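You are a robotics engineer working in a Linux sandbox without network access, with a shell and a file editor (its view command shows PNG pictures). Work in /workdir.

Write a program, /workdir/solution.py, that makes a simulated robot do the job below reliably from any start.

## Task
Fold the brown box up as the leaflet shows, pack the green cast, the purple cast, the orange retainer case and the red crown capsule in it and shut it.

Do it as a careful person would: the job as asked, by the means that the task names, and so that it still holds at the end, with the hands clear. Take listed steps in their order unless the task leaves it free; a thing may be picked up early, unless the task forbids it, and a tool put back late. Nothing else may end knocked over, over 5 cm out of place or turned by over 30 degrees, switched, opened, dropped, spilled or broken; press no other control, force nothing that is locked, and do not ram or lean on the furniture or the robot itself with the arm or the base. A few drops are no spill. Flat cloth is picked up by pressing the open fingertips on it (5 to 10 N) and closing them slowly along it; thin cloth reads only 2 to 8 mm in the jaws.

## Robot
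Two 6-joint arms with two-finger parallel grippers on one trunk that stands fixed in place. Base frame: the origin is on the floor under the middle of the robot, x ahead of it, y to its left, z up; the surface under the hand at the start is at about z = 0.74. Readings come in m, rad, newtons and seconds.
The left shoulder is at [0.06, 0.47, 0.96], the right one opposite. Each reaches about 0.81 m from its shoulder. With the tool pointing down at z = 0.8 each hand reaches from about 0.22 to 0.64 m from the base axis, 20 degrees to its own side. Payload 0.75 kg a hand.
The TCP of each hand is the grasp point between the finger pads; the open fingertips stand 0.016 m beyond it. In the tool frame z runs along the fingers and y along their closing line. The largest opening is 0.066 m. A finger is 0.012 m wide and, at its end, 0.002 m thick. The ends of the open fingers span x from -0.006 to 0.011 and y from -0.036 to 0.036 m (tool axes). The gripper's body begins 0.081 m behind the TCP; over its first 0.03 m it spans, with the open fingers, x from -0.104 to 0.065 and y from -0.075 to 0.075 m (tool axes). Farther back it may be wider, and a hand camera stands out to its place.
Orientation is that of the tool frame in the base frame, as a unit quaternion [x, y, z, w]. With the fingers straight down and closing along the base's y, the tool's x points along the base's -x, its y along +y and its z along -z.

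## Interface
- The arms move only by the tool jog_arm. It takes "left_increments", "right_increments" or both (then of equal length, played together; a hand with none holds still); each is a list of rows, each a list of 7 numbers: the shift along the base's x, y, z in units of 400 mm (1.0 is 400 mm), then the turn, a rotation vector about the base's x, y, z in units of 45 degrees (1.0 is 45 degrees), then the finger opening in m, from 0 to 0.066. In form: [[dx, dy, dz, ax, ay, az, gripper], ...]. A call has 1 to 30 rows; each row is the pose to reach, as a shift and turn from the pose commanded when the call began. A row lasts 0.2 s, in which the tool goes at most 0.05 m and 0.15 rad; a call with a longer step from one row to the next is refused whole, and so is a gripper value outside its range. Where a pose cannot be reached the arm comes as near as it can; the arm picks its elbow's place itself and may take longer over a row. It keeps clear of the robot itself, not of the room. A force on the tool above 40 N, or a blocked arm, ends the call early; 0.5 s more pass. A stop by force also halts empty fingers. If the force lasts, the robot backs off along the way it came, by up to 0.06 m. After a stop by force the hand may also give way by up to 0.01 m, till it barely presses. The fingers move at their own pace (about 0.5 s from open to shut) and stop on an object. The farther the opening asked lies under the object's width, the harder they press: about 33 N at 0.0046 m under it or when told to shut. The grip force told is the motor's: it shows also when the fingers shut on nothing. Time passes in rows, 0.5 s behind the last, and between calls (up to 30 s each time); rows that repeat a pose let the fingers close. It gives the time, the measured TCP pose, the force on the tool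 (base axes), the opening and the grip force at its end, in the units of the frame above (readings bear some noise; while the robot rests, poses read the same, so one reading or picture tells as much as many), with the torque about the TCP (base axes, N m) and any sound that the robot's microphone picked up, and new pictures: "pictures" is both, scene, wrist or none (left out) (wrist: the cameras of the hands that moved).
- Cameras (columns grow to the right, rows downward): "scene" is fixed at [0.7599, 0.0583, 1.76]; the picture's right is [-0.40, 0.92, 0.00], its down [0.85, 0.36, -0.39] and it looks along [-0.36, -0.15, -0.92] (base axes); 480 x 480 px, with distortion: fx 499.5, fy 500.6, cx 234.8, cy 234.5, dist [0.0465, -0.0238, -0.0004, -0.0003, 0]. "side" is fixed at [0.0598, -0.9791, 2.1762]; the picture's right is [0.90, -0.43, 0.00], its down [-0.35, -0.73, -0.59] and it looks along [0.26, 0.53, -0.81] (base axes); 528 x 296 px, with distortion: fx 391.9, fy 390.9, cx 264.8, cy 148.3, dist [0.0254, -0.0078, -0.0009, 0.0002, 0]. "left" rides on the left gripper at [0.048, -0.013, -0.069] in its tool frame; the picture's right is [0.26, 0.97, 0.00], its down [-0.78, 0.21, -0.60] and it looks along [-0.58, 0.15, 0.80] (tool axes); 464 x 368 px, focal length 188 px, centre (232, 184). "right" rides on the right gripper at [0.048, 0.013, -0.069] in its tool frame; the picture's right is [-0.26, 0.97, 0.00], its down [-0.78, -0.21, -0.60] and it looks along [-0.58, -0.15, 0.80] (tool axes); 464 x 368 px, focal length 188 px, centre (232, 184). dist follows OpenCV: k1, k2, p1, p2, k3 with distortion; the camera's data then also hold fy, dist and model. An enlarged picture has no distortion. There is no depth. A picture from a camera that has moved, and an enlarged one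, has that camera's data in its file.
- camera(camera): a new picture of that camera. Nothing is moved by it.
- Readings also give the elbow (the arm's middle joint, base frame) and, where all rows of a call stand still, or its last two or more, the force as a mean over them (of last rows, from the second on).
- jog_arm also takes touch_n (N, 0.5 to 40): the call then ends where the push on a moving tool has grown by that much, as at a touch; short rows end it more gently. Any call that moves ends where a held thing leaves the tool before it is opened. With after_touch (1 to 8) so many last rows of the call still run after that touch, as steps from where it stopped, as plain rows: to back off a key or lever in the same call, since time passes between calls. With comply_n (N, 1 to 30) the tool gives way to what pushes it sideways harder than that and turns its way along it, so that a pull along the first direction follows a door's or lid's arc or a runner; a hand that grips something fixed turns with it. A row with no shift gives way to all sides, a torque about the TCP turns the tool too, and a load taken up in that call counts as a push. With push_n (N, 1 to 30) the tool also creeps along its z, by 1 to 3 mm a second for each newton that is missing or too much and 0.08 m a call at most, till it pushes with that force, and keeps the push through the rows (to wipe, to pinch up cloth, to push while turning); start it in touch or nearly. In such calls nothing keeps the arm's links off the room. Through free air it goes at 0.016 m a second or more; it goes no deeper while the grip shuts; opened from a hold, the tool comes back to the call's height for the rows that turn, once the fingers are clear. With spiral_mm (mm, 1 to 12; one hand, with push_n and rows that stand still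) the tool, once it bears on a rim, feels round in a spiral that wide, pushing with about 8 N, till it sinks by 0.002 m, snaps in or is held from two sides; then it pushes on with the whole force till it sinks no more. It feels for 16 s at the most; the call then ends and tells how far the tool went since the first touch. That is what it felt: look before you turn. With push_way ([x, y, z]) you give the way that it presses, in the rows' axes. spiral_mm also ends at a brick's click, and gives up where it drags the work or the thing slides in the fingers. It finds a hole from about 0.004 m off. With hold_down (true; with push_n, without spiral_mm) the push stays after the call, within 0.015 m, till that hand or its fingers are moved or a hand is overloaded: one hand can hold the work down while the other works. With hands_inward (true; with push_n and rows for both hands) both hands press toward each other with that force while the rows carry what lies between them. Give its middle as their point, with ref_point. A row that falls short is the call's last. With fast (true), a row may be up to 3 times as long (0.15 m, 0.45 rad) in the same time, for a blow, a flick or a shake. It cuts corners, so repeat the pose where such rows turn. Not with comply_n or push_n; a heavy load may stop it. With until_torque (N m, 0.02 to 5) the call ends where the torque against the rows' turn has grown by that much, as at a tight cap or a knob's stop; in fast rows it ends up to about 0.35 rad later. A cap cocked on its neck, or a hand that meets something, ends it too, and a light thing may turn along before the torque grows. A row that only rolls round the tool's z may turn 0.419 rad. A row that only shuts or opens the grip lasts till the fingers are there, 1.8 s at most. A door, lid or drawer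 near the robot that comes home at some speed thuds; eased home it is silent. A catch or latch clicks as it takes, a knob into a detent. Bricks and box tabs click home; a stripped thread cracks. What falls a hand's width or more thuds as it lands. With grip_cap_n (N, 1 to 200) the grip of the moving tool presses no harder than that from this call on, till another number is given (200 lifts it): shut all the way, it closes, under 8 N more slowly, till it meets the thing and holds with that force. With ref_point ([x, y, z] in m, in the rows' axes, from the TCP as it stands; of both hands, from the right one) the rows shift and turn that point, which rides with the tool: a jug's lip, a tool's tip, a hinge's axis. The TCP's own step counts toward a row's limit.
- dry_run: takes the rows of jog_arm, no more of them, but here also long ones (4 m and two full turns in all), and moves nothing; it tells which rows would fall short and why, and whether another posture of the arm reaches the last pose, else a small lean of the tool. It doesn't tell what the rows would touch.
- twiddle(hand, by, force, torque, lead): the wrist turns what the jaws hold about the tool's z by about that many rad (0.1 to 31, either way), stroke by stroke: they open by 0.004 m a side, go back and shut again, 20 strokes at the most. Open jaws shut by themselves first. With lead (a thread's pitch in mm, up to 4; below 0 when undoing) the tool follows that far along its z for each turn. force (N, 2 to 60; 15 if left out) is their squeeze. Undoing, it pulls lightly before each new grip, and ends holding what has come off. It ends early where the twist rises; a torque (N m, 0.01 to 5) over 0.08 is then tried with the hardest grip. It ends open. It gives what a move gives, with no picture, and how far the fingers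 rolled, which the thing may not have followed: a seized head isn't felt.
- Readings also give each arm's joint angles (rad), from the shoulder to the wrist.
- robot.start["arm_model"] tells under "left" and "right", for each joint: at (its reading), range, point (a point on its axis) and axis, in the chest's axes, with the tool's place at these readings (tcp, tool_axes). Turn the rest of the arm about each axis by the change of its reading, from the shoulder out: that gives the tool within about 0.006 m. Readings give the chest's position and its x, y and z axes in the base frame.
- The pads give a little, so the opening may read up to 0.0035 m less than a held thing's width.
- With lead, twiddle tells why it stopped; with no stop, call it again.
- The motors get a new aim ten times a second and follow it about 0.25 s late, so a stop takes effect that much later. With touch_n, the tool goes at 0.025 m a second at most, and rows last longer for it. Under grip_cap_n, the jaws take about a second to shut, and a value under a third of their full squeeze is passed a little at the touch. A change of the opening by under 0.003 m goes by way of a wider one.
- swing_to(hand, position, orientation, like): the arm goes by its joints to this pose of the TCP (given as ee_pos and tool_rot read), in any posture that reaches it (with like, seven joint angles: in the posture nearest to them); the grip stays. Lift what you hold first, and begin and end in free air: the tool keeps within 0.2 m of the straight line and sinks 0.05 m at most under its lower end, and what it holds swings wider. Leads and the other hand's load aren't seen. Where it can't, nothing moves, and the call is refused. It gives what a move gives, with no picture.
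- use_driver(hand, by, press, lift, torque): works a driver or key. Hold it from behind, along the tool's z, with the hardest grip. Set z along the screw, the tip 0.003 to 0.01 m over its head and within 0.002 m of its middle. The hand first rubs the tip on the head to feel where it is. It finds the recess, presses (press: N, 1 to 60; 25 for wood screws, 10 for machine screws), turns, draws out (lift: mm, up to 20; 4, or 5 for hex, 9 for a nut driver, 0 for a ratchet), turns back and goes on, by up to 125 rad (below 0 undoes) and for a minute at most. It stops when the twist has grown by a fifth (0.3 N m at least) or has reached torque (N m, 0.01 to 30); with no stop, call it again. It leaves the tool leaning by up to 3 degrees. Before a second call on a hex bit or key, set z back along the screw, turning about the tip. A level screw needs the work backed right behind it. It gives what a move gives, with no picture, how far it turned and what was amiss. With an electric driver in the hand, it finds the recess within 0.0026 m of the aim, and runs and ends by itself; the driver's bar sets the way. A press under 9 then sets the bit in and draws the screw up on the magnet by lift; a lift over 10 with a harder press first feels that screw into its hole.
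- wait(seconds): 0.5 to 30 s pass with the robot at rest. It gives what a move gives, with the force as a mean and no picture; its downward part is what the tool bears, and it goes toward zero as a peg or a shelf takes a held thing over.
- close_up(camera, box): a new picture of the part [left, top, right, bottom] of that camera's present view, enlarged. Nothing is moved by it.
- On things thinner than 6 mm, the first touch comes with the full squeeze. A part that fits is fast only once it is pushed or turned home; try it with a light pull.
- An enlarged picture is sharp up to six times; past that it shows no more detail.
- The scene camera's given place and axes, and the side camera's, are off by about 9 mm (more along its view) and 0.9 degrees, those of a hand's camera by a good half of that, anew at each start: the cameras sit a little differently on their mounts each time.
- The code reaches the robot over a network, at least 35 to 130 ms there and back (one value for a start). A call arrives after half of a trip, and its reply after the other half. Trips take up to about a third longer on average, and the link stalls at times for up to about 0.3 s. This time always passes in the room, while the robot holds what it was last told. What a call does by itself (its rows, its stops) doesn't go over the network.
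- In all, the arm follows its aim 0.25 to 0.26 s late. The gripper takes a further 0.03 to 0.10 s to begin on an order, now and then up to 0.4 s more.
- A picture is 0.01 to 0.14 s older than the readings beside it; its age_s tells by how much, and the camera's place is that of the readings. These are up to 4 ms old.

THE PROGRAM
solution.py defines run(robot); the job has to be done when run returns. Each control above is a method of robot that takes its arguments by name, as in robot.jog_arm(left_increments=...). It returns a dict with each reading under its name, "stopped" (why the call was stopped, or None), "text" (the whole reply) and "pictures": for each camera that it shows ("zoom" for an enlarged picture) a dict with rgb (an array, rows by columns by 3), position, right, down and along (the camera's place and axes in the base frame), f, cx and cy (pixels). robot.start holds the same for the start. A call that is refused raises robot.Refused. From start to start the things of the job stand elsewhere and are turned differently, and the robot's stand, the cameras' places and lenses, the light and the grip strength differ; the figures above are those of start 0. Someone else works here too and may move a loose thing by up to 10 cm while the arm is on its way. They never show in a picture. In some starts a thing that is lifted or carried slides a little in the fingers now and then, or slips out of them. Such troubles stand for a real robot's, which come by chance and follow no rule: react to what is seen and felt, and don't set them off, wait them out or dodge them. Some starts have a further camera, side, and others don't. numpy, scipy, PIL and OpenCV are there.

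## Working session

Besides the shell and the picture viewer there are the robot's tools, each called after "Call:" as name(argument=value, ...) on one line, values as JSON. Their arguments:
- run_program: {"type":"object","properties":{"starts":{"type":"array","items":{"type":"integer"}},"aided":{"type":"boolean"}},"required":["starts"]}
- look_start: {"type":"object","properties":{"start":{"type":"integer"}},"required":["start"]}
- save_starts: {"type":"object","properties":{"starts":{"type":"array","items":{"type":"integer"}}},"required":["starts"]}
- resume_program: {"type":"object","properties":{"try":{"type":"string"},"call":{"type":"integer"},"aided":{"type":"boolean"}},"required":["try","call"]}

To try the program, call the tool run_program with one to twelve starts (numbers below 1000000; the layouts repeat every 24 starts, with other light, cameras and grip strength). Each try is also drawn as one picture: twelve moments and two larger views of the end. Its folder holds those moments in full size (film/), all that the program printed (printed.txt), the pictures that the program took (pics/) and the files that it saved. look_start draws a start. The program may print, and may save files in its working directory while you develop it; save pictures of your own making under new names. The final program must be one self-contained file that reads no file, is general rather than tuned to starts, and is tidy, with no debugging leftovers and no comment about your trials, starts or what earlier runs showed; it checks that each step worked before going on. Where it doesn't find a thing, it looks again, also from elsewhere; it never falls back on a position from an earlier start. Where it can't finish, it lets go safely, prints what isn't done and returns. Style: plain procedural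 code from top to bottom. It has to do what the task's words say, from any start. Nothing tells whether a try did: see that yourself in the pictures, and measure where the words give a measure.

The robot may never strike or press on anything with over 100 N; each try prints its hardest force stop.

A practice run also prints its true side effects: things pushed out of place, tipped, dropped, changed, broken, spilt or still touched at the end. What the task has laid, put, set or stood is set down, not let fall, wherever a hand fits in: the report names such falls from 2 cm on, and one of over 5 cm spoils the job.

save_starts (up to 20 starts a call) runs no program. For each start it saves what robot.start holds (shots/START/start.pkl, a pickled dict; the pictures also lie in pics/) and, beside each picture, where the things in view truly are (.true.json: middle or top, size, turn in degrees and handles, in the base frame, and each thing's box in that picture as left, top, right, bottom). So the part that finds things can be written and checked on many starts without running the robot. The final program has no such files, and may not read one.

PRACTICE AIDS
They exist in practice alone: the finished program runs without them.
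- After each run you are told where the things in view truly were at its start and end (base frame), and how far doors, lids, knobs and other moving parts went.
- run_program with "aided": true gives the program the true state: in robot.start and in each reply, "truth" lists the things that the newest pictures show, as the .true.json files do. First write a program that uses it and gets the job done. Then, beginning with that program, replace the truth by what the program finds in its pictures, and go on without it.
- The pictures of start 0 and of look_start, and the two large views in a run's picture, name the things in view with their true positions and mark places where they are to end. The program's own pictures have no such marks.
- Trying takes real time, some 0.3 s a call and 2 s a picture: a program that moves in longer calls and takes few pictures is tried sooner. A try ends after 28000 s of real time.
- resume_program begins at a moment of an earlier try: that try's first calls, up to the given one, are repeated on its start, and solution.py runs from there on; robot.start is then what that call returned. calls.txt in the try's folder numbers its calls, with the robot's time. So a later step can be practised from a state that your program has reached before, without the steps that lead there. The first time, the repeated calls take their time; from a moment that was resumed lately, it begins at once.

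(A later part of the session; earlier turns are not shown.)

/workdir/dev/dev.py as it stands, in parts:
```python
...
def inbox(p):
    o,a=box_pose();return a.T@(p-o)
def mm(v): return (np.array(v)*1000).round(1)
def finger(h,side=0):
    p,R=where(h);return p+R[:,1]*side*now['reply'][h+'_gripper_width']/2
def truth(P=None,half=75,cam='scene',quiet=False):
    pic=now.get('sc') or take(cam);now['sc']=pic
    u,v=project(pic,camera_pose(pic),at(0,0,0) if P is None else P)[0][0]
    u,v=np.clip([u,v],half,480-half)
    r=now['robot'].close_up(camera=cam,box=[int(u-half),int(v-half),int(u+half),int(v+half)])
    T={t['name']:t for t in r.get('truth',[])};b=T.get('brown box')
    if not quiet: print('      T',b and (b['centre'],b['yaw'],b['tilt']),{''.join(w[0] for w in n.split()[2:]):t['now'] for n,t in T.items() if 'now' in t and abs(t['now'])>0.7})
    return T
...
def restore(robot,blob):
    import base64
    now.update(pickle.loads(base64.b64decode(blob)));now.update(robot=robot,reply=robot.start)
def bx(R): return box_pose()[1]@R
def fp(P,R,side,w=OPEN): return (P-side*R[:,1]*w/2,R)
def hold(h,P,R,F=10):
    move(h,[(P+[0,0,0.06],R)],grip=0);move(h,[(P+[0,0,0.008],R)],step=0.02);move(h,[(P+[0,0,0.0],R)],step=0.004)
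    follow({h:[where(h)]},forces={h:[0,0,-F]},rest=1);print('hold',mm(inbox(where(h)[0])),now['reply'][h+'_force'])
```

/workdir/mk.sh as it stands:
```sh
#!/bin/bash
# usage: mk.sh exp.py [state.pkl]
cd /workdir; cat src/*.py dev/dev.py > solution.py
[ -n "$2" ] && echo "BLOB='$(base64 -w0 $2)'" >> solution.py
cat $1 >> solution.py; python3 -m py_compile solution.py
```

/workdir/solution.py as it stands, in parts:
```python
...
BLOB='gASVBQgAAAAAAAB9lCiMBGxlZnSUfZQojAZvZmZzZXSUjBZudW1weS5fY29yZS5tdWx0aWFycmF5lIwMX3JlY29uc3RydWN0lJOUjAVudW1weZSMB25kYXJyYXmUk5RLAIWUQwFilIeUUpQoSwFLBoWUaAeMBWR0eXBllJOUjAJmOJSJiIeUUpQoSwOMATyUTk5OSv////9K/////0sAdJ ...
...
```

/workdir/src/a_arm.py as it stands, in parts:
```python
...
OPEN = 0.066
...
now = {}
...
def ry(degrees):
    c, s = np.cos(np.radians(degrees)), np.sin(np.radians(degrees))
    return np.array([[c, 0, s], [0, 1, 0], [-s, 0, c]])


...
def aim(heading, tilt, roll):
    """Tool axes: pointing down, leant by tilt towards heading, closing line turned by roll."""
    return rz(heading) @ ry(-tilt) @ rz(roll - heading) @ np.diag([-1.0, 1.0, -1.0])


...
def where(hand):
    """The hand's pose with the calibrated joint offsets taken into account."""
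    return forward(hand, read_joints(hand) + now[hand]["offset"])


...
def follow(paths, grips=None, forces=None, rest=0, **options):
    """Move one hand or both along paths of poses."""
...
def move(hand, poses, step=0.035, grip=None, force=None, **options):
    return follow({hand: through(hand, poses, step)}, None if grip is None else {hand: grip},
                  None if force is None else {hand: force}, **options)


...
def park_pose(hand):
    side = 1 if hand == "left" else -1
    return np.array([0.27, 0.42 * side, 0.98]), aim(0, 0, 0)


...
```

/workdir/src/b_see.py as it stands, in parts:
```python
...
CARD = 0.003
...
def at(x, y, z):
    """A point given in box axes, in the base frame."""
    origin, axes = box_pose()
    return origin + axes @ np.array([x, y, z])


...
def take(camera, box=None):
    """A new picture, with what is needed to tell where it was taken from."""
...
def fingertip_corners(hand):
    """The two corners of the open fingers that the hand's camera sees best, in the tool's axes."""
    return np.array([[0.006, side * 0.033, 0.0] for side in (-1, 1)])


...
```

Call:
resume_program(try="009_start1", call=35, aided=true)

```text
start 1: the program ran to its end; ended at 126 s after 31 calls; force stops 0; side effects: post box is still touched; post box right side is still touched; picture: runs/010_start1/film.png
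truly, at the start (base frame, m): brown box middle [0.355, 0.014, 0.741], turned -31.0 degrees; green cast middle [0.367, -0.23, 0.758], turned -87.0 degrees; brown box inside top [0.356, 0.015, 0.743], turned -31.0 degrees; purple cast middle [0.473, -0.309, 0.758], turned -87.0 degrees; orange retainer case middle [0.47, -0.223, 0.757], turned -87.0 degrees; red crown capsule middle [0.373, -0.319, 0.755], turned -87.0 degrees; teal t-shirt middle [0.386, -0.55, 0.785], its own corners (two of the hem, then the upper outer ends) [[0.43, -0.414, 0.746], [0.404, -0.55, 0.745], [0.309, -0.464, 0.747], [0.465, -0.48, 0.745]], the middle of its top edge [0.377, -0.69, 0.753], 13% lying open; dispatch tray middle [0.42, -0.269, 0.746], turned -87.0 degrees; brown box left side middle [0.257, 0.073, 0.741], turned to 0.0 degrees (shut 90.0, open 0.0); grey laundry basket middle [0.515, -0.55, 0.765], turned -90.0 degrees; brown box left front ear middle [0.202, -0.019, 0.741], turned to -0.0 degrees (shut 90.0, open 0.0); brown box front wall middle [0.301, -0.076, 0.741], turned to -0.0 degrees (shut 90.0, open 0.0); brown box left back ear middle [0.311, 0.161, 0.741], turned to 0.0 degrees (shut 90.0, open 0.0); brown box wall top middle [0.288, -0.098, 0.741], turned to -0.0 degrees (shut 90.0, open 0.0); brown box back wall middle [0.409, 0.103, 0.741], turned to -0.0 degrees (shut 90.0, open 0.0); brown box right front ear middle [0.397, -0.137, 0.741], turned to -0.0 degrees (shut 90.0, open 0.0)
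truly, at the end (base frame, m): brown box middle [0.354, 0.013, 0.741], turned -32.0 degrees; green cast middle [0.367, -0.23, 0.758], turned -87.0 degrees; brown box inside top [0.355, 0.014, 0.743], turned -32.0 degrees; purple cast middle [0.473, -0.309, 0.758], turned -87.0 degrees; orange retainer case middle [0.47, -0.223, 0.757], turned -87.0 degrees; red crown capsule middle [0.373, -0.319, 0.755], turned -87.0 degrees; brown box right side middle [0.451, -0.048, 0.741], turned to -0.0 degrees (shut 90.0, open 0.0); brown box back wall middle [0.409, 0.101, 0.741], turned to 0.1 degrees (shut 90.0, open 0.0); brown box right front ear middle [0.394, -0.138, 0.742], turned to 0.0 degrees (shut 90.0, open 0.0); brown box left side middle [0.257, 0.073, 0.742], turned to 0.1 degrees (shut 90.0, open 0.0); brown box left back ear middle [0.312, 0.161, 0.742], turned to 0.1 degrees (shut 90.0, open 0.0); brown box front wall middle [0.299, -0.076, 0.741], turned to -0.0 degrees (shut 90.0, open 0.0); brown box right back ear middle [0.505, 0.04, 0.741], turned to 0.1 degrees (shut 90.0, open 0.0); brown box wall top middle [0.285, -0.098, 0.742], turned to -0.0 degrees (shut 90.0, open 0.0); brown box inner wall middle [0.272, -0.119, 0.742], turned to -0.0 degrees (shut 90.0, open 0.0); brown box lid middle [0.461, 0.185, 0.742], turned to -0.1 degrees (shut 90.0, open 0.0)
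truly, parts that move: brown box left side turns from 90 (shut) to 0 (open) degrees: 0 at the start, 0 to 0.1 on the way, 0.1 at the end; brown box left front ear turns from 90 (shut) to 0 (open) degrees: -0 at the start, -0 to -0 on the way, -0 at the end; brown box front wall turns from 90 (shut) to 0 (open) degrees: -0 at the start, -0 to -0 on the way, -0 at the end; brown box left back ear turns from 90 (shut) to 0 (open) degrees: 0 at the start, 0 to 0.1 on the way, 0.1 at the end; brown box wall top turns from 90 (shut) to 0 (open) degrees: -0 at the start, -0 to -0 on the way, -0 at the end; brown box back wall turns from 90 (shut) to 0 (open) degrees: -0 at the start, -0 to 0.1 on the way, 0.1 at the end; brown box right front ear turns from 90 (shut) to 0 (open) degrees: -0 at the start, -0 to -0 on the way, 0 at the end; brown box left lid wing turns from 90 (shut) to 0 (open) degrees: 0 at the start, 0 to 0 on the way, 0 at the end
hold [-7.1 39.6  7.8] [-2.4, 0.2, 17.1]
  f [147.4 -38.3   3. ] a 2 r 55.9 [5.7, 3.0, 11.5]
  f [138.2 -38.7   3. ] a 2 r 46.7 [15.1, 9.6, -3.8]
      T ([0.355, 0.013, 0.741], -31.0, 0) {}
  f [127.4 -39.5  15.4] a 21 r 38.5 [10.9, 10.7, -4.5]
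      T ([0.355, 0.013, 0.741], -31.0, 0) {}
  f [121.  -39.7  26.3] a 40 r 38.5 [11.4, 10.4, -4.9]
      T ([0.355, 0.013, 0.741], -31.0, 0) {}
      T ([0.355, 0.013, 0.741], -31.0, 0) {}
      T ([0.355, 0.013, 0.741], -31.0, 0) {}
  f [109.8 -40.2  30.8] a 58 r 34.5 [9.8, 10.4, -5.2]
      T ([0.354, 0.013, 0.741], -32.0, 0) {}
      T ([0.354, 0.013, 0.741], -32.0, 0) {}
  f [ 92.3 -39.1  36.5] a 89 r 35.0 [11.7, 11.4, -3.5]
      T ([0.354, 0.013, 0.741], -32.0, 0) {'rs': 1.3}
      T ([0.354, 0.013, 0.741], -32.0, 0) {}
  f [ 74.6 -39.   31.8] a 119 r 34.7 [10.7, 11.1, -4.0]
      T ([0.354, 0.013, 0.741], -32.0, 0) {'rs': 1.2}
      T ([0.354, 0.013, 0.741], -32.0, 0) {}
      T ([0.354, 0.013, 0.741], -32.0, 0) {}
```

```bash
cd /workdir; ls runs/010_start1/pics | grep png | tr '\n' ' '; cat > dev/mont.py <<'E'
import sys,cv2,numpy as np,glob
# mont.py out cols scale files...
cols=int(sys.argv[1]);h=int(sys.argv[2]);ims=[]
for f in sys.argv[3:]:
    im=cv2.imread(f);im=(255*(im/255.)**0.8).astype('u1');s=h/im.shape[0];im=cv2.resize(im,None,fx=s,fy=s,interpolation=cv2.INTER_AREA if s<1 else cv2.INTER_CUBIC)
    cv2.putText(im,f.split('/')[-1][:-4],(3,14),0,0.5,(0,255,255),1);ims.append(im)
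W=max(i.shape[1] for i in ims);ims=[np.pad(i[:h],((0,h-min(h,i.shape[0])),(0,W-i.shape[1]),(0,0))) for i in ims]
while len(ims)%cols: ims.append(ims[0]*0)
cv2.imwrite('/workdir/tmp/a.png',np.vstack([np.hstack(ims[i:i+cols]) for i in range(0,len(ims),cols)]))
E
python3 dev/mont.py 3 368 $(ls runs/010_start1/pics/*right.png | tail -6 | head -3)
```

```text
053_right.png 054_scene.png 055_zoom.png 056_right.png 057_zoom.png 058_right.png 059_zoom.png 061_zoom.png 065_zoom.png 066_right.png 067_zoom.png 070_zoom.png 071_right.png 072_zoom.png 075_zoom.png 076_right.png 077_zoom.png 080_zoom.png 083_zoom.png 
```

View /workdir/tmp/a.png

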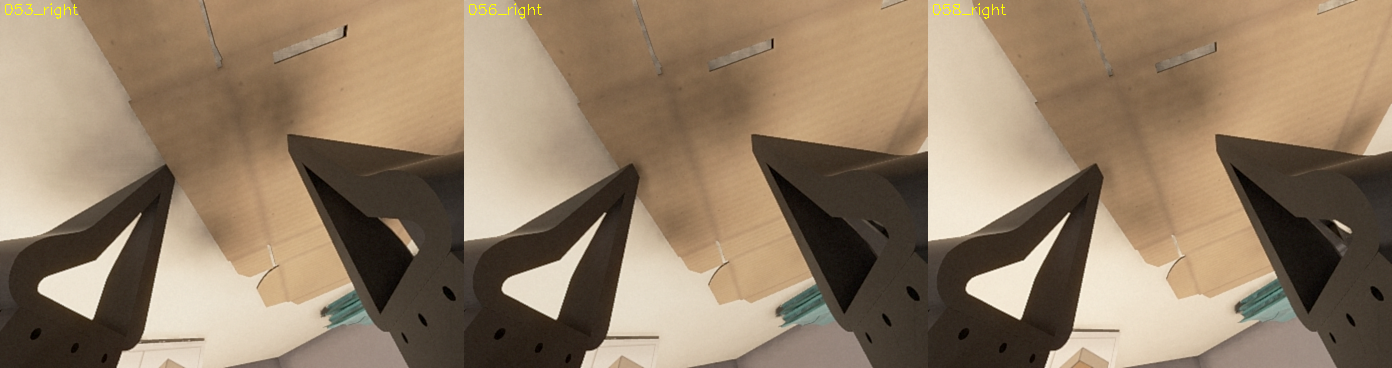

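```bash
cd /workdir; sed -i 's/return np.array(\[\[0.006, side \* 0.033, 0.0\]/return np.array([[0.006, side * 0.033, -0.0015]/' src/b_see.py; cat > tmp/e.py <<'E'
def run(robot):
    restore(robot,BLOB);h='right'
    hold('left',at(-0.01,0.04,CARD+0.004),aim(-70,35,-70))
    R=bx(ry(15)@aim(90,5,90))
    def arc(a,r,y=-0.04): return fp(at(0.0915+r*np.cos(np.radians(a)),y,0.0025+r*np.sin(np.radians(a))),R,-1)
    def F(a,N): return bx(np.array([-N*np.cos(np.radians(a)),0,-N*np.sin(np.radians(a))]))
    def rep(): 
        p=inbox(finger(h,-1));d=p-[0.0915,0,0.0025];print('  f',mm(p),'a %.0f r %.1f'%(np.degrees(np.arctan2(d[2],d[0])),1000*np.hypot(d[0],d[2])),now['reply'][h+'_force']);return np.hypot(d[0],d[2])
    move(h,[fp(at(0.147,-0.04,0.1),R,-1),fp(at(0.147,-0.04,0.015),R,-1)],grip=OPEN)
    move(h,[fp(at(0.143,-0.04,0.002),R,-1)],step=0.004);rep()
    move(h,[fp(at(0.136,-0.04,0.002),R,-1)],step=0.003,force=F(15,6),rest=1,pictures='wrist');r=rep();truth()
    for top in (20,40):
        A=list(range(top-16,top+1,4))
        follow({h:[arc(a,r) for a in A]},forces={h:[F(a,7) for a in A]},pictures='wrist');rep();truth()
    move(h,[arc(40,0.06)],step=0.01);truth()
    robot.wait(seconds=5);truth()
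    for top in (60,90,120):
        move(h,[arc(0,0.06),arc(1,0.034)]+[arc(a,0.034) for a in range(10,top+1,10)],step=0.008,pictures='wrist');rep();truth()
        move(h,[arc(a,0.034) for a in range(top,9,-10)]+[arc(2,0.06)],step=0.01);truth()
    robot.wait(seconds=20);truth()
    move(h,[fp(at(0.147,-0.04,0.1),R,-1),park_pose(h)])
    h='left';p,Q=where(h);move(h,[(p+[0,0,0.1],Q)])
    hold('right',at(-0.0,0.02,CARD+0.004),aim(55,45,55))
    R=bx(aim(-90,40,180))
    print(R)
    move(h,[fp(at(0,0.33,0.12),R,-1)],grip=OPEN);move(h,[fp(at(0,0.328,0.015),R,-1)]);move(h,[fp(at(0,0.326,0.003),R,-1)],step=0.004)
    print(mm(inbox(finger(h,-1))),mm(inbox(finger(h,1))))
    for y in (0.318,0.312,0.305):
        move(h,[fp(at(0,y,0.002),R,-1)],step=0.003,force=bx(np.array([0,-2,-3])),pictures='wrist');print(mm(inbox(finger(h,-1))));truth(at(0,0.27,0))
E
./mk.sh tmp/e.py tmp/st1.pkl
```

```text
(no output)
```

Call:
resume_program(try="009_start1", call=35, aided=true)

```text
start 1: the program ran to its end; ended at 184 s after 50 calls; force stops 0; side effects: post box is still touched; picture: runs/011_start1/film.png
truly, at the start (base frame, m): brown box middle [0.355, 0.014, 0.741], turned -31.0 degrees; green cast middle [0.367, -0.23, 0.758], turned -87.0 degrees; brown box inside top [0.356, 0.015, 0.743], turned -31.0 degrees; purple cast middle [0.473, -0.309, 0.758], turned -87.0 degrees; orange retainer case middle [0.47, -0.223, 0.757], turned -87.0 degrees; red crown capsule middle [0.373, -0.319, 0.755], turned -87.0 degrees; teal t-shirt middle [0.386, -0.55, 0.785], its own corners (two of the hem, then the upper outer ends) [[0.43, -0.414, 0.746], [0.404, -0.55, 0.745], [0.309, -0.464, 0.747], [0.465, -0.48, 0.745]], the middle of its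 top edge [0.377, -0.69, 0.753], 13% lying open; dispatch tray middle [0.42, -0.269, 0.746], turned -87.0 degrees; brown box left side middle [0.257, 0.073, 0.741], turned to 0.0 degrees (shut 90.0, open 0.0); grey laundry basket middle [0.515, -0.55, 0.765], turned -90.0 degrees; brown box left front ear middle [0.202, -0.019, 0.741], turned to -0.0 degrees (shut 90.0, open 0.0); brown box front wall middle [0.301, -0.076, 0.741], turned to -0.0 degrees (shut 90.0, open 0.0); brown box left back ear middle [0.311, 0.161, 0.741], turned to 0.0 degrees (shut 90.0, open 0.0); brown box wall top middle [0.288, -0.098, 0.741], turned to -0.0 degrees (shut 90.0, open 0.0); brown box back wall middle [0.409, 0.103, 0.741], turned to -0.0 degrees (shut 90.0, open 0.0); brown box right front ear middle [0.397, -0.137, 0.741], turned to -0.0 degrees (shut 90.0, open 0.0)
truly, at the end (base frame, m): brown box middle [0.35, 0.013, 0.741], turned -33.0 degrees; green cast middle [0.367, -0.23, 0.758], turned -87.0 degrees; brown box inside top [0.351, 0.014, 0.743], turned -33.0 degrees; purple cast middle [0.473, -0.309, 0.758], turned -87.0 degrees; orange retainer case middle [0.47, -0.223, 0.757], turned -87.0 degrees; red crown capsule middle [0.373, -0.319, 0.755], turned -87.0 degrees; brown box lid middle [0.46, 0.184, 0.742], turned to -0.0 degrees (shut 90.0, open 0.0); brown box back wall middle [0.406, 0.1, 0.741], turned to 0.1 degrees (shut 90.0, open 0.0); brown box left lid wing middle [0.373, 0.242, 0.742], turned to -0.0 degrees (shut 90.0, open 0.0); brown box right side middle [0.446, -0.049, 0.742], turned to 0.4 degrees (shut 90.0, open 0.0); brown box lid flap middle [0.511, 0.263, 0.742], turned to 0.0 degrees (shut 90.0, open 0.0); brown box left side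 middle [0.254, 0.074, 0.742], turned to 0.1 degrees (shut 90.0, open 0.0); brown box front wall middle [0.294, -0.075, 0.742], turned to 0.0 degrees (shut 90.0, open 0.0); brown box right lid wing middle [0.549, 0.13, 0.741], turned to 0.0 degrees (shut 90.0, open 0.0); brown box wall top middle [0.28, -0.097, 0.742], turned to -0.0 degrees (shut 90.0, open 0.0); brown box left back ear middle [0.31, 0.161, 0.742], turned to 0.1 degrees (shut 90.0, open 0.0)
truly, parts that move: brown box left side turns from 90 (shut) to 0 (open) degrees: 0 at the start, 0 to 0.1 on the way, 0.1 at the end; brown box left front ear turns from 90 (shut) to 0 (open) degrees: -0 at the start, -0 to -0 on the way, -0 at the end; brown box front wall turns from 90 (shut) to 0 (open) degrees: -0 at the start, -0 to 0.1 on the way, 0 at the end; brown box left back ear turns from 90 (shut) to 0 (open) degrees: 0 at the start, 0 to 0.1 on the way, 0.1 at the end; brown box wall top turns from 90 (shut) to 0 (open) degrees: -0 at the start, -0 to -0 on the way, -0 at the end; brown box back wall turns from 90 (shut) to 0 (open) degrees: -0 at the start, -0 to 0.2 on the way, 0.1 at the end; brown box right front ear turns from 90 (shut) to 0 (open) degrees: -0 at the start, -0 to -0 on the way, -0 at the end; brown box left lid wing turns from 90 (shut) to 0 (open) degrees: 0 at the start, 0 to 0 on the way, -0 at the end
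hold [-10.3  40.3   7.8] [1.6, -2.3, 15.3]
  f [144.  -38.9   4.5] a 2 r 52.5 [3.5, 2.5, 2.9]
  f [137.8 -39.2   3.1] a 1 r 46.3 [18.8, 9.0, -4.1]
      T ([0.355, 0.013, 0.741], -31.0, 0) {}
  f [119.8 -42.2  11.5] a 18 r 29.7 [6.2, 5.2, -4.6]
      T ([0.354, 0.012, 0.741], -32.0, 0) {}
  f [115.5 -43.1  22.2] a 39 r 31.0 [10.9, 10.9, -5.2]
      T ([0.354, 0.012, 0.741], -32.0, 0) {}
      T ([0.354, 0.012, 0.741], -32.0, 0) {}
      T ([0.354, 0.012, 0.741], -32.0, 0) {}
  f [109.8 -39.8  31.9] a 58 r 34.7 [10.4, 11.4, -4.8]
      T ([0.352, 0.012, 0.741], -33.0, 0) {}
      T ([0.352, 0.012, 0.741], -33.0, 0) {}
  f [ 92.2 -38.8  37.6] a 89 r 35.1 [11.7, 11.5, -3.6]
      T ([0.352, 0.012, 0.741], -33.0, 0) {}
      T ([0.352, 0.012, 0.741], -33.0, 0) {}
  f [ 75.3 -38.9  33. ] a 118 r 34.5 [5.3, 4.9, -4.3]
      T ([0.352, 0.012, 0.741], -33.0, 0) {}
      T ([0.352, 0.012, 0.741], -33.0, 0) {}
      T ([0.352, 0.012, 0.741], -33.0, 0) {}
hold [ 0.1 20.7 10. ] [5.9, 6.2, 13.3]
[[ 0.8589 -0.3923 -0.3292]
 [-0.5121 -0.658  -0.5521]
 [ 0.      0.6428 -0.766 ]]
   >> left hand out of reach, approached as far as the arm can: row 16 (row 16: joint 6 at its end (1 is at the shoulder); short by 0.007 m and 0.052 rad)
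   >> left hand out of reach, approached as far as the arm can: row 10 (row 10: joint 6 at its end (1 is at the shoulder); short by 0.016 m and 0.087 rad)
[-23.2 216.6  26.1] [ 25.1 191.7  63.5]
[-25.6 203.9  19.6]
      T ([0.35, 0.013, 0.741], -33.0, 0) {}
[-25.5 199.2  19.6]
      T ([0.35, 0.013, 0.741], -33.0, 0) {}
[-25.6 192.4  19. ]
      T ([0.35, 0.013, 0.741], -33.0, 0) {}
```

```bash
cd /workdir; cat > tmp/e.py <<'E'
def run(robot):
    restore(robot,BLOB);h='right'
    hold('left',at(0.03,0.02,CARD+0.004),aim(-70,35,-70),14)
    def arc(a,r,y=-0.04): return fp(at(0.0915+r*np.cos(np.radians(a)),y,0.0025+r*np.sin(np.radians(a))),R,-1)
    def F(a,N): return bx(np.array([-N*np.cos(np.radians(a)),0,-N*np.sin(np.radians(a))]))
    def rep(): 
        p=inbox(finger(h,-1));d=p-[0.0915,0,0.0025];T=truth(at(0.11,0,0),40,quiet=True).get('brown box right side',{})
        print('  f',mm(p),'a %.0f r %.1f'%(np.degrees(np.arctan2(d[2],d[0])),1000*np.hypot(d[0],d[2])),now['reply'][h+'_force'],T.get('now'),T.get('centre'));return np.hypot(d[0],d[2])
    for tilt,N,down in((15,7,5),(2,7,5),(22,7,12)):
        R=bx(ry(tilt)@aim(90,0 if tilt<20 else 12,90));print(tilt,N,down)
        move(h,[fp(at(0.147,-0.04,0.05),R,-1),fp(at(0.145,-0.04,0.015),R,-1)],grip=OPEN)
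        move(h,[fp(at(0.141,-0.04,0.002),R,-1)],step=0.004);rep()
        move(h,[fp(at(0.136,-0.04,0.002),R,-1)],step=0.003,force=F(0,N+down)+[0,0,-down],rest=1);r=rep();take(h,[110,120,190,200])
        follow({h:[where(h)]},forces={h:F(0,N)});r=rep()
        for a in (2,4,7,11,16):
            follow({h:[arc(a,r)]},forces={h:F(a,N)});rep()
            if a==4: take(h,[110,120,190,200])
E
./mk.sh tmp/e.py tmp/st1.pkl
```

```text
(no output)
```

Call:
resume_program(try="009_start1", call=35, aided=true)

```text
start 1: the program ran to its end; ended at 101 s after 62 calls; force stops 0; side effects: post box is still touched; post box right side is still touched; picture: runs/012_start1/film.png
truly, at the start (base frame, m): brown box middle [0.355, 0.014, 0.741], turned -31.0 degrees; green cast middle [0.367, -0.23, 0.758], turned -87.0 degrees; brown box inside top [0.356, 0.015, 0.743], turned -31.0 degrees; purple cast middle [0.473, -0.309, 0.758], turned -87.0 degrees; orange retainer case middle [0.47, -0.223, 0.757], turned -87.0 degrees; red crown capsule middle [0.373, -0.319, 0.755], turned -87.0 degrees; teal t-shirt middle [0.386, -0.55, 0.785], its own corners (two of the hem, then the upper outer ends) [[0.43, -0.414, 0.746], [0.404, -0.55, 0.745], [0.309, -0.464, 0.747], [0.465, -0.48, 0.745]], the middle of its top edge [0.377, -0.69, 0.753], 13% lying open; dispatch tray middle [0.42, -0.269, 0.746], turned -87.0 degrees; brown box left side middle [0.257, 0.073, 0.741], turned to 0.0 degrees (shut 90.0, open 0.0); grey laundry basket middle [0.515, -0.55, 0.765], turned -90.0 degrees; brown box left front ear middle [0.202, -0.019, 0.741], turned to -0.0 degrees (shut 90.0, open 0.0); brown box front wall middle [0.301, -0.076, 0.741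], turned to -0.0 degrees (shut 90.0, open 0.0); brown box left back ear middle [0.311, 0.161, 0.741], turned to 0.0 degrees (shut 90.0, open 0.0); brown box wall top middle [0.288, -0.098, 0.741], turned to -0.0 degrees (shut 90.0, open 0.0); brown box back wall middle [0.409, 0.103, 0.741], turned to -0.0 degrees (shut 90.0, open 0.0); brown box right front ear middle [0.397, -0.137, 0.741], turned to -0.0 degrees (shut 90.0, open 0.0)
truly, at the end (base frame, m): brown box middle [0.352, 0.014, 0.741], turned -32.0 degrees; green cast middle [0.367, -0.23, 0.758], turned -87.0 degrees; brown box inside top [0.353, 0.015, 0.743], turned -32.0 degrees; purple cast middle [0.473, -0.309, 0.758], turned -87.0 degrees; orange retainer case middle [0.47, -0.223, 0.757], turned -87.0 degrees; red crown capsule middle [0.373, -0.319, 0.755], turned -87.0 degrees; brown box right side middle [0.448, -0.047, 0.745], turned to 8.4 degrees (shut 90.0, open 0.0); brown box right front ear middle [0.391, -0.137, 0.745], turned to -0.0 degrees (shut 90.0, open 0.0); brown box back wall middle [0.408, 0.102, 0.741], turned to 0.1 degrees (shut 90.0, open 0.0); brown box right back ear middle [0.504, 0.041, 0.745], turned to 0.1 degrees (shut 90.0, open 0.0); brown box front wall middle [0.296, -0.074, 0.742], turned to 0.0 degrees (shut 90.0, open 0.0); brown box left side middle [0.256, 0.075, 0.742], turned to 0.1 degrees (shut 90.0, open 0.0); brown box wall top middle [0.282, -0.096, 0.742], turned to -0.0 degrees (shut 90.0, open 0.0); brown box left back ear middle [0.311, 0.163, 0.741], turned to 0.1 degrees (shut 90.0, open 0.0); brown box inner wall middle [0.269, -0.117, 0.742], turned to -0.0 degrees (shut 90.0, open 0.0); brown box lid middle [0.461, 0.186, 0.742],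 turned to -0.1 degrees (shut 90.0, open 0.0)
truly, parts that move: brown box left side turns from 90 (shut) to 0 (open) degrees: 0 at the start, 0 to 0.1 on the way, 0.1 at the end; brown box left front ear turns from 90 (shut) to 0 (open) degrees: -0 at the start, -0 to -0 on the way, -0 at the end; brown box front wall turns from 90 (shut) to 0 (open) degrees: -0 at the start, -0 to -0 on the way, 0 at the end; brown box left back ear turns from 90 (shut) to 0 (open) degrees: 0 at the start, 0 to 0.1 on the way, 0.1 at the end; brown box wall top turns from 90 (shut) to 0 (open) degrees: -0 at the start, -0 to -0 on the way, -0 at the end; brown box back wall turns from 90 (shut) to 0 (open) degrees: -0 at the start, -0 to 0.1 on the way, 0.1 at the end; brown box right front ear turns from 90 (shut) to 0 (open) degrees: -0 at the start, -0 to -0 on the way, -0 at the end; brown box left lid wing turns from 90 (shut) to 0 (open) degrees: 0 at the start, 0 to 0 on the way, 0 at the end
hold [30.8 19.1  8. ] [-0.2, -1.9, 20.9]
15 7 5
  f [141.2 -39.4   4. ] a 2 r 49.7 [-0.8, -0.9, 3.2] 0.1 [0.453, -0.045, 0.741]
  f [136.5 -39.1   2.9] a 0 r 45.0 [25.0, 6.9, -0.2] 0.0 [0.452, -0.045, 0.741]
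  f [136.4 -39.2   2.9] a 0 r 44.9 [15.1, 3.2, -2.1] 0.1 [0.452, -0.045, 0.741]
  f [136.  -39.8   4.1] a 2 r 44.5 [19.7, 11.8, -5.8] 2.3 [0.452, -0.045, 0.742]
  f [135.9 -40.    4.6] a 3 r 44.4 [19.3, 10.4, -5.6] 2.6 [0.452, -0.045, 0.743]
  f [135.7 -41.3   6.1] a 5 r 44.4 [8.8, -0.8, -5.9] 3.7 [0.451, -0.045, 0.743]
  f [121.4 -40.3   7.3] a 9 r 30.3 [14.0, 12.5, -4.4] 1.0 [0.451, -0.045, 0.742]
  f [122.  -40.5  10.7] a 15 r 31.6 [1.6, 0.8, -4.6] 1.0 [0.451, -0.045, 0.742]
2 7 5
  f [140.4 -38.8   4.2] a 2 r 49.0 [-4.4, -4.7, 3.1] 1.0 [0.451, -0.045, 0.742]
  f [135.3 -38.6   2.9] a 1 r 43.8 [23.4, 10.4, -1.2] 0.1 [0.451, -0.046, 0.741]
  f [135.3 -38.7   2.9] a 1 r 43.8 [5.7, -6.2, -1.1] 0.2 [0.451, -0.046, 0.742]
  f [135.3 -38.7   3.1] a 1 r 43.8 [6.5, -4.0, -2.9] 0.4 [0.451, -0.046, 0.742]
  f [135.2 -38.9   5.9] a 4 r 43.8 [4.2, -4.7, -5.7] 3.7 [0.451, -0.046, 0.743]
  f [120.8 -37.4   5.7] a 6 r 29.5 [10.8, 12.5, -3.7] 1.3 [0.451, -0.046, 0.742]
  f [119.3 -40.    6. ] a 7 r 28.1 [7.2, 9.7, -4.7] 1.3 [0.451, -0.046, 0.742]
  f [120.3 -39.8   9.9] a 14 r 29.7 [6.5, 7.6, -3.8] 1.3 [0.451, -0.046, 0.742]
22 7 12
  f [141.4 -38.3   5.5] a 3 r 49.9 [3.4, 3.0, 2.8] 1.3 [0.451, -0.046, 0.742]
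  f [135.4 -38.8   4.1] a 2 r 43.9 [26.6, -0.1, 13.6] 1.2 [0.45, -0.046, 0.742]
  f [134.8 -39.6   4.3] a 2 r 43.3 [3.8, -4.5, -0.4] 1.4 [0.45, -0.046, 0.742]
  f [134.9 -39.7   4.2] a 2 r 43.4 [11.9, 2.8, -1.1] 1.3 [0.45, -0.046, 0.742]
  f [134.8 -39.7   4.3] a 2 r 43.3 [12.1, 2.0, -5.9] 1.5 [0.45, -0.046, 0.742]
  f [134.6 -40.3   5.7] a 4 r 43.2 [17.9, 7.4, -6.0] 3.6 [0.45, -0.046, 0.743]
  f [133.9 -40.8   6.3] a 5 r 42.5 [6.8, -2.8, -6.4] 4.6 [0.449, -0.047, 0.743]
  f [133.8 -41.2   9.3] a 9 r 42.8 [15.6, 4.8, -7.8] 8.4 [0.448, -0.047, 0.745]
```

```bash
cd /workdir && ls && cat mk.sh && wc -l src/*.py dev/*.py && cat src/a_arm.py
```

```text
__pycache__
dev
mk.sh
pics
runs
shots
solution.py
src
start0
tmp
#!/bin/bash
# usage: mk.sh exp.py [state.pkl]
cd /workdir; cat src/*.py dev/dev.py > solution.py
[ -n "$2" ] && echo "BLOB='$(base64 -w0 $2)'" >> solution.py
cat $1 >> solution.py; python3 -m py_compile solution.py
  210 src/a_arm.py
  213 src/b_see.py
   32 src/c_job.py
   36 dev/dev.py
  112 dev/lib0.py
    9 dev/mont.py
   49 dev/vis0.py
  661 total
"""Fold a flat mailer blank into a box, pack four dental items in it and shut it."""
import cv2
import numpy as np
from scipy.optimize import least_squares
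from scipy.spatial.transform import Rotation

HANDS = ("left", "right")
OPEN = 0.066
TABLE = 0.74
UP = np.array([0.0, 0.0, 1.0])

# What the program knows at present: the robot, its last reply, both arms and the box.
now = {}


class Trouble(Exception):
    """A step has not worked."""


# ---------------------------------------------------------------- arm geometry
# A pose is (point, axes). The point of a hand is midway between the ends of its fingers.

SHOULDER = {"left": np.array([0.06, 0.47, 0.96]), "right": np.array([0.06, -0.47, 0.96])}
UPPER, CRANK, FORE, WRIST = np.hypot(0.06, 0.3), np.arctan2(0.06, 0.3), 0.3, 0.2
TIP = np.array([0.003, 0.0, 0.016])
REACH = 0.597
STIFFNESS = np.array([170.0, 170.0, 250.0, 80.0, 80.0, 20.0])
FRICTION = np.array([0.003, 0.020, 0.008, 0.003, 0.004, 0.003])


def rx(degrees):
    c, s = np.cos(np.radians(degrees)), np.sin(np.radians(degrees))
    return np.array([[1, 0, 0], [0, c, -s], [0, s, c]])


def ry(degrees):
    c, s = np.cos(np.radians(degrees)), np.sin(np.radians(degrees))
    return np.array([[c, 0, s], [0, 1, 0], [-s, 0, c]])


def rz(degrees):
    c, s = np.cos(np.radians(degrees)), np.sin(np.radians(degrees))
    return np.array([[c, -s, 0], [s, c, 0], [0, 0, 1]])


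def turn(vector):
    return Rotation.from_rotvec(vector).as_matrix()


def turn_between(first, second):
    return Rotation.from_matrix(second @ first.T).as_rotvec()


def aim(heading, tilt, roll):
    """Tool axes: pointing down, leant by tilt towards heading, closing line turned by roll."""
    return rz(heading) @ ry(-tilt) @ rz(roll - heading) @ np.diag([-1.0, 1.0, -1.0])


def forward(hand, q):
    d = np.degrees(q)
    waist = rz(d[0])
    fore = waist @ ry(d[1] + d[2])
    axes = fore @ rz(d[3]) @ ry(d[4]) @ rz(d[5])
    wrist = SHOULDER[hand] + UPPER * (waist @ ry(d[1]))[:, 2] + FORE * fore[:, 2]
    return wrist + axes @ (TIP + WRIST * UP), axes


def wrist_offset(hand, pose):
    return pose[0] - pose[1] @ (TIP + WRIST * UP) - SHOULDER[hand]


def inverse(hand, pose):
    w = wrist_offset(hand, pose)
    bend = np.arccos(np.clip((w @ w - UPPER ** 2 - FORE ** 2) / (2 * UPPER * FORE), -1, 0.9995))
    waist = np.arctan2(w[1], w[0])
    lift = np.arctan2(np.hypot(w[0], w[1]), w[2])
    lift -= np.arctan2(FORE * np.sin(bend), UPPER + FORE * np.cos(bend))
    m = (rz(np.degrees(waist)) @ ry(np.degrees(lift + bend))).T @ pose[1]
    return np.array([waist, lift, bend, np.arctan2(m[1, 2], m[0, 2]),
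                     np.arccos(np.clip(m[2, 2], -1, 1)), np.arctan2(m[2, 1], -m[2, 0])])


def jacobian(hand, q):
    point = forward(hand, q)[0]
    return np.stack([(forward(hand, q + 1e-5 * e)[0] - point) / 1e-5 for e in np.eye(6)], 1)


def sag(hand, q):
    """How far each joint hangs beyond its command."""
    return np.array([0, 0.010 + 0.022 * np.sin(q[1]), 0.007, 0, 0, 0]) + now[hand]["droop"]


# ---------------------------------------------------------------- motion

def read_pose(hand):
    axes = Rotation.from_quat(now["reply"][hand + "_tool_rot"]).as_matrix()
    return np.array(now["reply"][hand + "_ee_pos"]) + axes @ TIP, axes


def read_joints(hand):
    return inverse(hand, read_pose(hand))


def where(hand):
    """The hand's pose with the calibrated joint offsets taken into account."""
    return forward(hand, read_joints(hand) + now[hand]["offset"])


def between(start, end, step=0.035, count=None):
    spin = turn_between(start[1], end[1])
    length = max(np.linalg.norm(end[0] - start[0]) / step, np.linalg.norm(spin) / min(0.11, 8 * step))
    count = count or max(1, int(np.ceil(length)))
    return [(start[0] + (end[0] - start[0]) * t, turn(spin * t) @ start[1])
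            for t in np.arange(1, count + 1) / count]


def through(hand, poses, step=0.035):
    """Rows from where the hand is through the given poses."""
    path, last = [], where(hand)
    for pose in poses:
        path += between(last, pose, step)
        last = pose
    return path


def commands(hand, path, force):
    """Poses to command so that the soft, sticky joints follow the path and exert the force."""
    arm = now[hand]
    wanted = np.array([read_joints(hand)] + [inverse(hand, pose) - arm["offset"] for pose in path])
    way, anchor, result = np.zeros(6), wanted[0].copy(), []
    for i, q in enumerate(wanted[1:]):
        moved = np.abs(q - anchor) > 0.0015
        way[moved], anchor[moved] = np.sign(q - anchor)[moved], q[moved]
        torque = jacobian(hand, q).T @ force[i]
        drag = np.where(np.abs(torque) > 0.5, np.sign(torque), way) if not way.any() else way
        result.append(forward(hand, q - sag(hand, q) + arm["friction"] * drag + torque / STIFFNESS))
    arm["wanted"], arm["way"] = wanted[-1], way
    return result


def send(orders, grips, **options):
    """Play commanded poses, in as many calls as they need."""
    rows = {hand: [now[hand]["command"]] for hand in orders}
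    widths = {hand: [] for hand in orders}
    for i in range(max(map(len, orders.values()))):
        goals = {hand: poses[min(i, len(poses) - 1)] for hand, poses in orders.items()}
        count = 1 + int(max(max(np.linalg.norm(goal[0] - rows[hand][-1][0]) / 0.046,
                                np.linalg.norm(turn_between(rows[hand][-1][1], goal[1])) / 0.14)
                            for hand, goal in goals.items()))
        for hand, goal in goals.items():
            rows[hand] += between(rows[hand][-1], goal, count=count)
            widths[hand] += [grips[hand][min(i, len(grips[hand]) - 1)]] * count
    for first in range(0, max(map(len, widths.values())), 30):
        arguments = {}
        for hand in orders:
            origin, axes = now[hand]["command"]
            part = list(zip(rows[hand][first + 1:first + 31], widths[hand][first:]))
            arguments[hand + "_increments"] = [
                np.r_[(p - r @ TIP - origin + axes @ TIP) / 0.4,
                      turn_between(axes, r) / (np.pi / 4), width].tolist() for (p, r), width in part]
            now[hand]["command"], now[hand]["grip"] = part[-1]
        now["reply"] = now["robot"].jog_arm(**arguments, **options)
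        if now["reply"]["stopped"]:
            for hand in orders:
                now[hand]["command"] = read_pose(hand)
            return False
    return True


def follow(paths, grips=None, forces=None, rest=0, **options):
    """Move one hand or both along paths of poses."""
    orders, widths = {}, {}
    for hand, path in paths.items():
        if max(np.linalg.norm(wrist_offset(hand, pose)) for pose in path) > REACH + 0.008:
            raise Trouble("a pose is out of the %s hand's reach" % hand)
        force = np.broadcast_to((forces or {}).get(hand, np.zeros(3)), (len(path), 3))
        orders[hand] = commands(hand, path, force)
        orders[hand] += orders[hand][-1:] * rest
        widths[hand] = np.atleast_1d((grips or {}).get(hand, now[hand]["grip"])).tolist()
    return send(orders, widths, **options)


def move(hand, poses, step=0.035, grip=None, force=None, **options):
    return follow({hand: through(hand, poses, step)}, None if grip is None else {hand: grip},
                  None if force is None else {hand: force}, **options)


def swing(hand, pose):
    """Go by the joints to a pose in free air; this also makes the commanded pose known."""
    q = inverse(hand, pose)
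    like = np.r_[q[0], q[1] - CRANK, 0, q[2] + CRANK, q[3:]]
    like[[0, 4, 6]] *= 1 if hand == "right" else -1
    now["reply"] = now["robot"].swing_to(
        hand=hand, position=(pose[0] - pose[1] @ TIP).tolist(),
        orientation=Rotation.from_matrix(pose[1]).as_quat().tolist(), like=like.tolist())
    now[hand]["command"] = pose


def park_pose(hand):
    side = 1 if hand == "left" else -1
    return np.array([0.27, 0.42 * side, 0.98]), aim(0, 0, 0)


def begin(robot):
    now.update(robot=robot, reply=robot.start)
    for hand in HANDS:
        now[hand] = {"offset": np.zeros(6), "mount": np.zeros(6), "droop": np.zeros(6),
                     "friction": FRICTION.copy(), "command": read_pose(hand),
                     "grip": float(np.clip(robot.start[hand + "_gripper_width"], 0, OPEN))}
```

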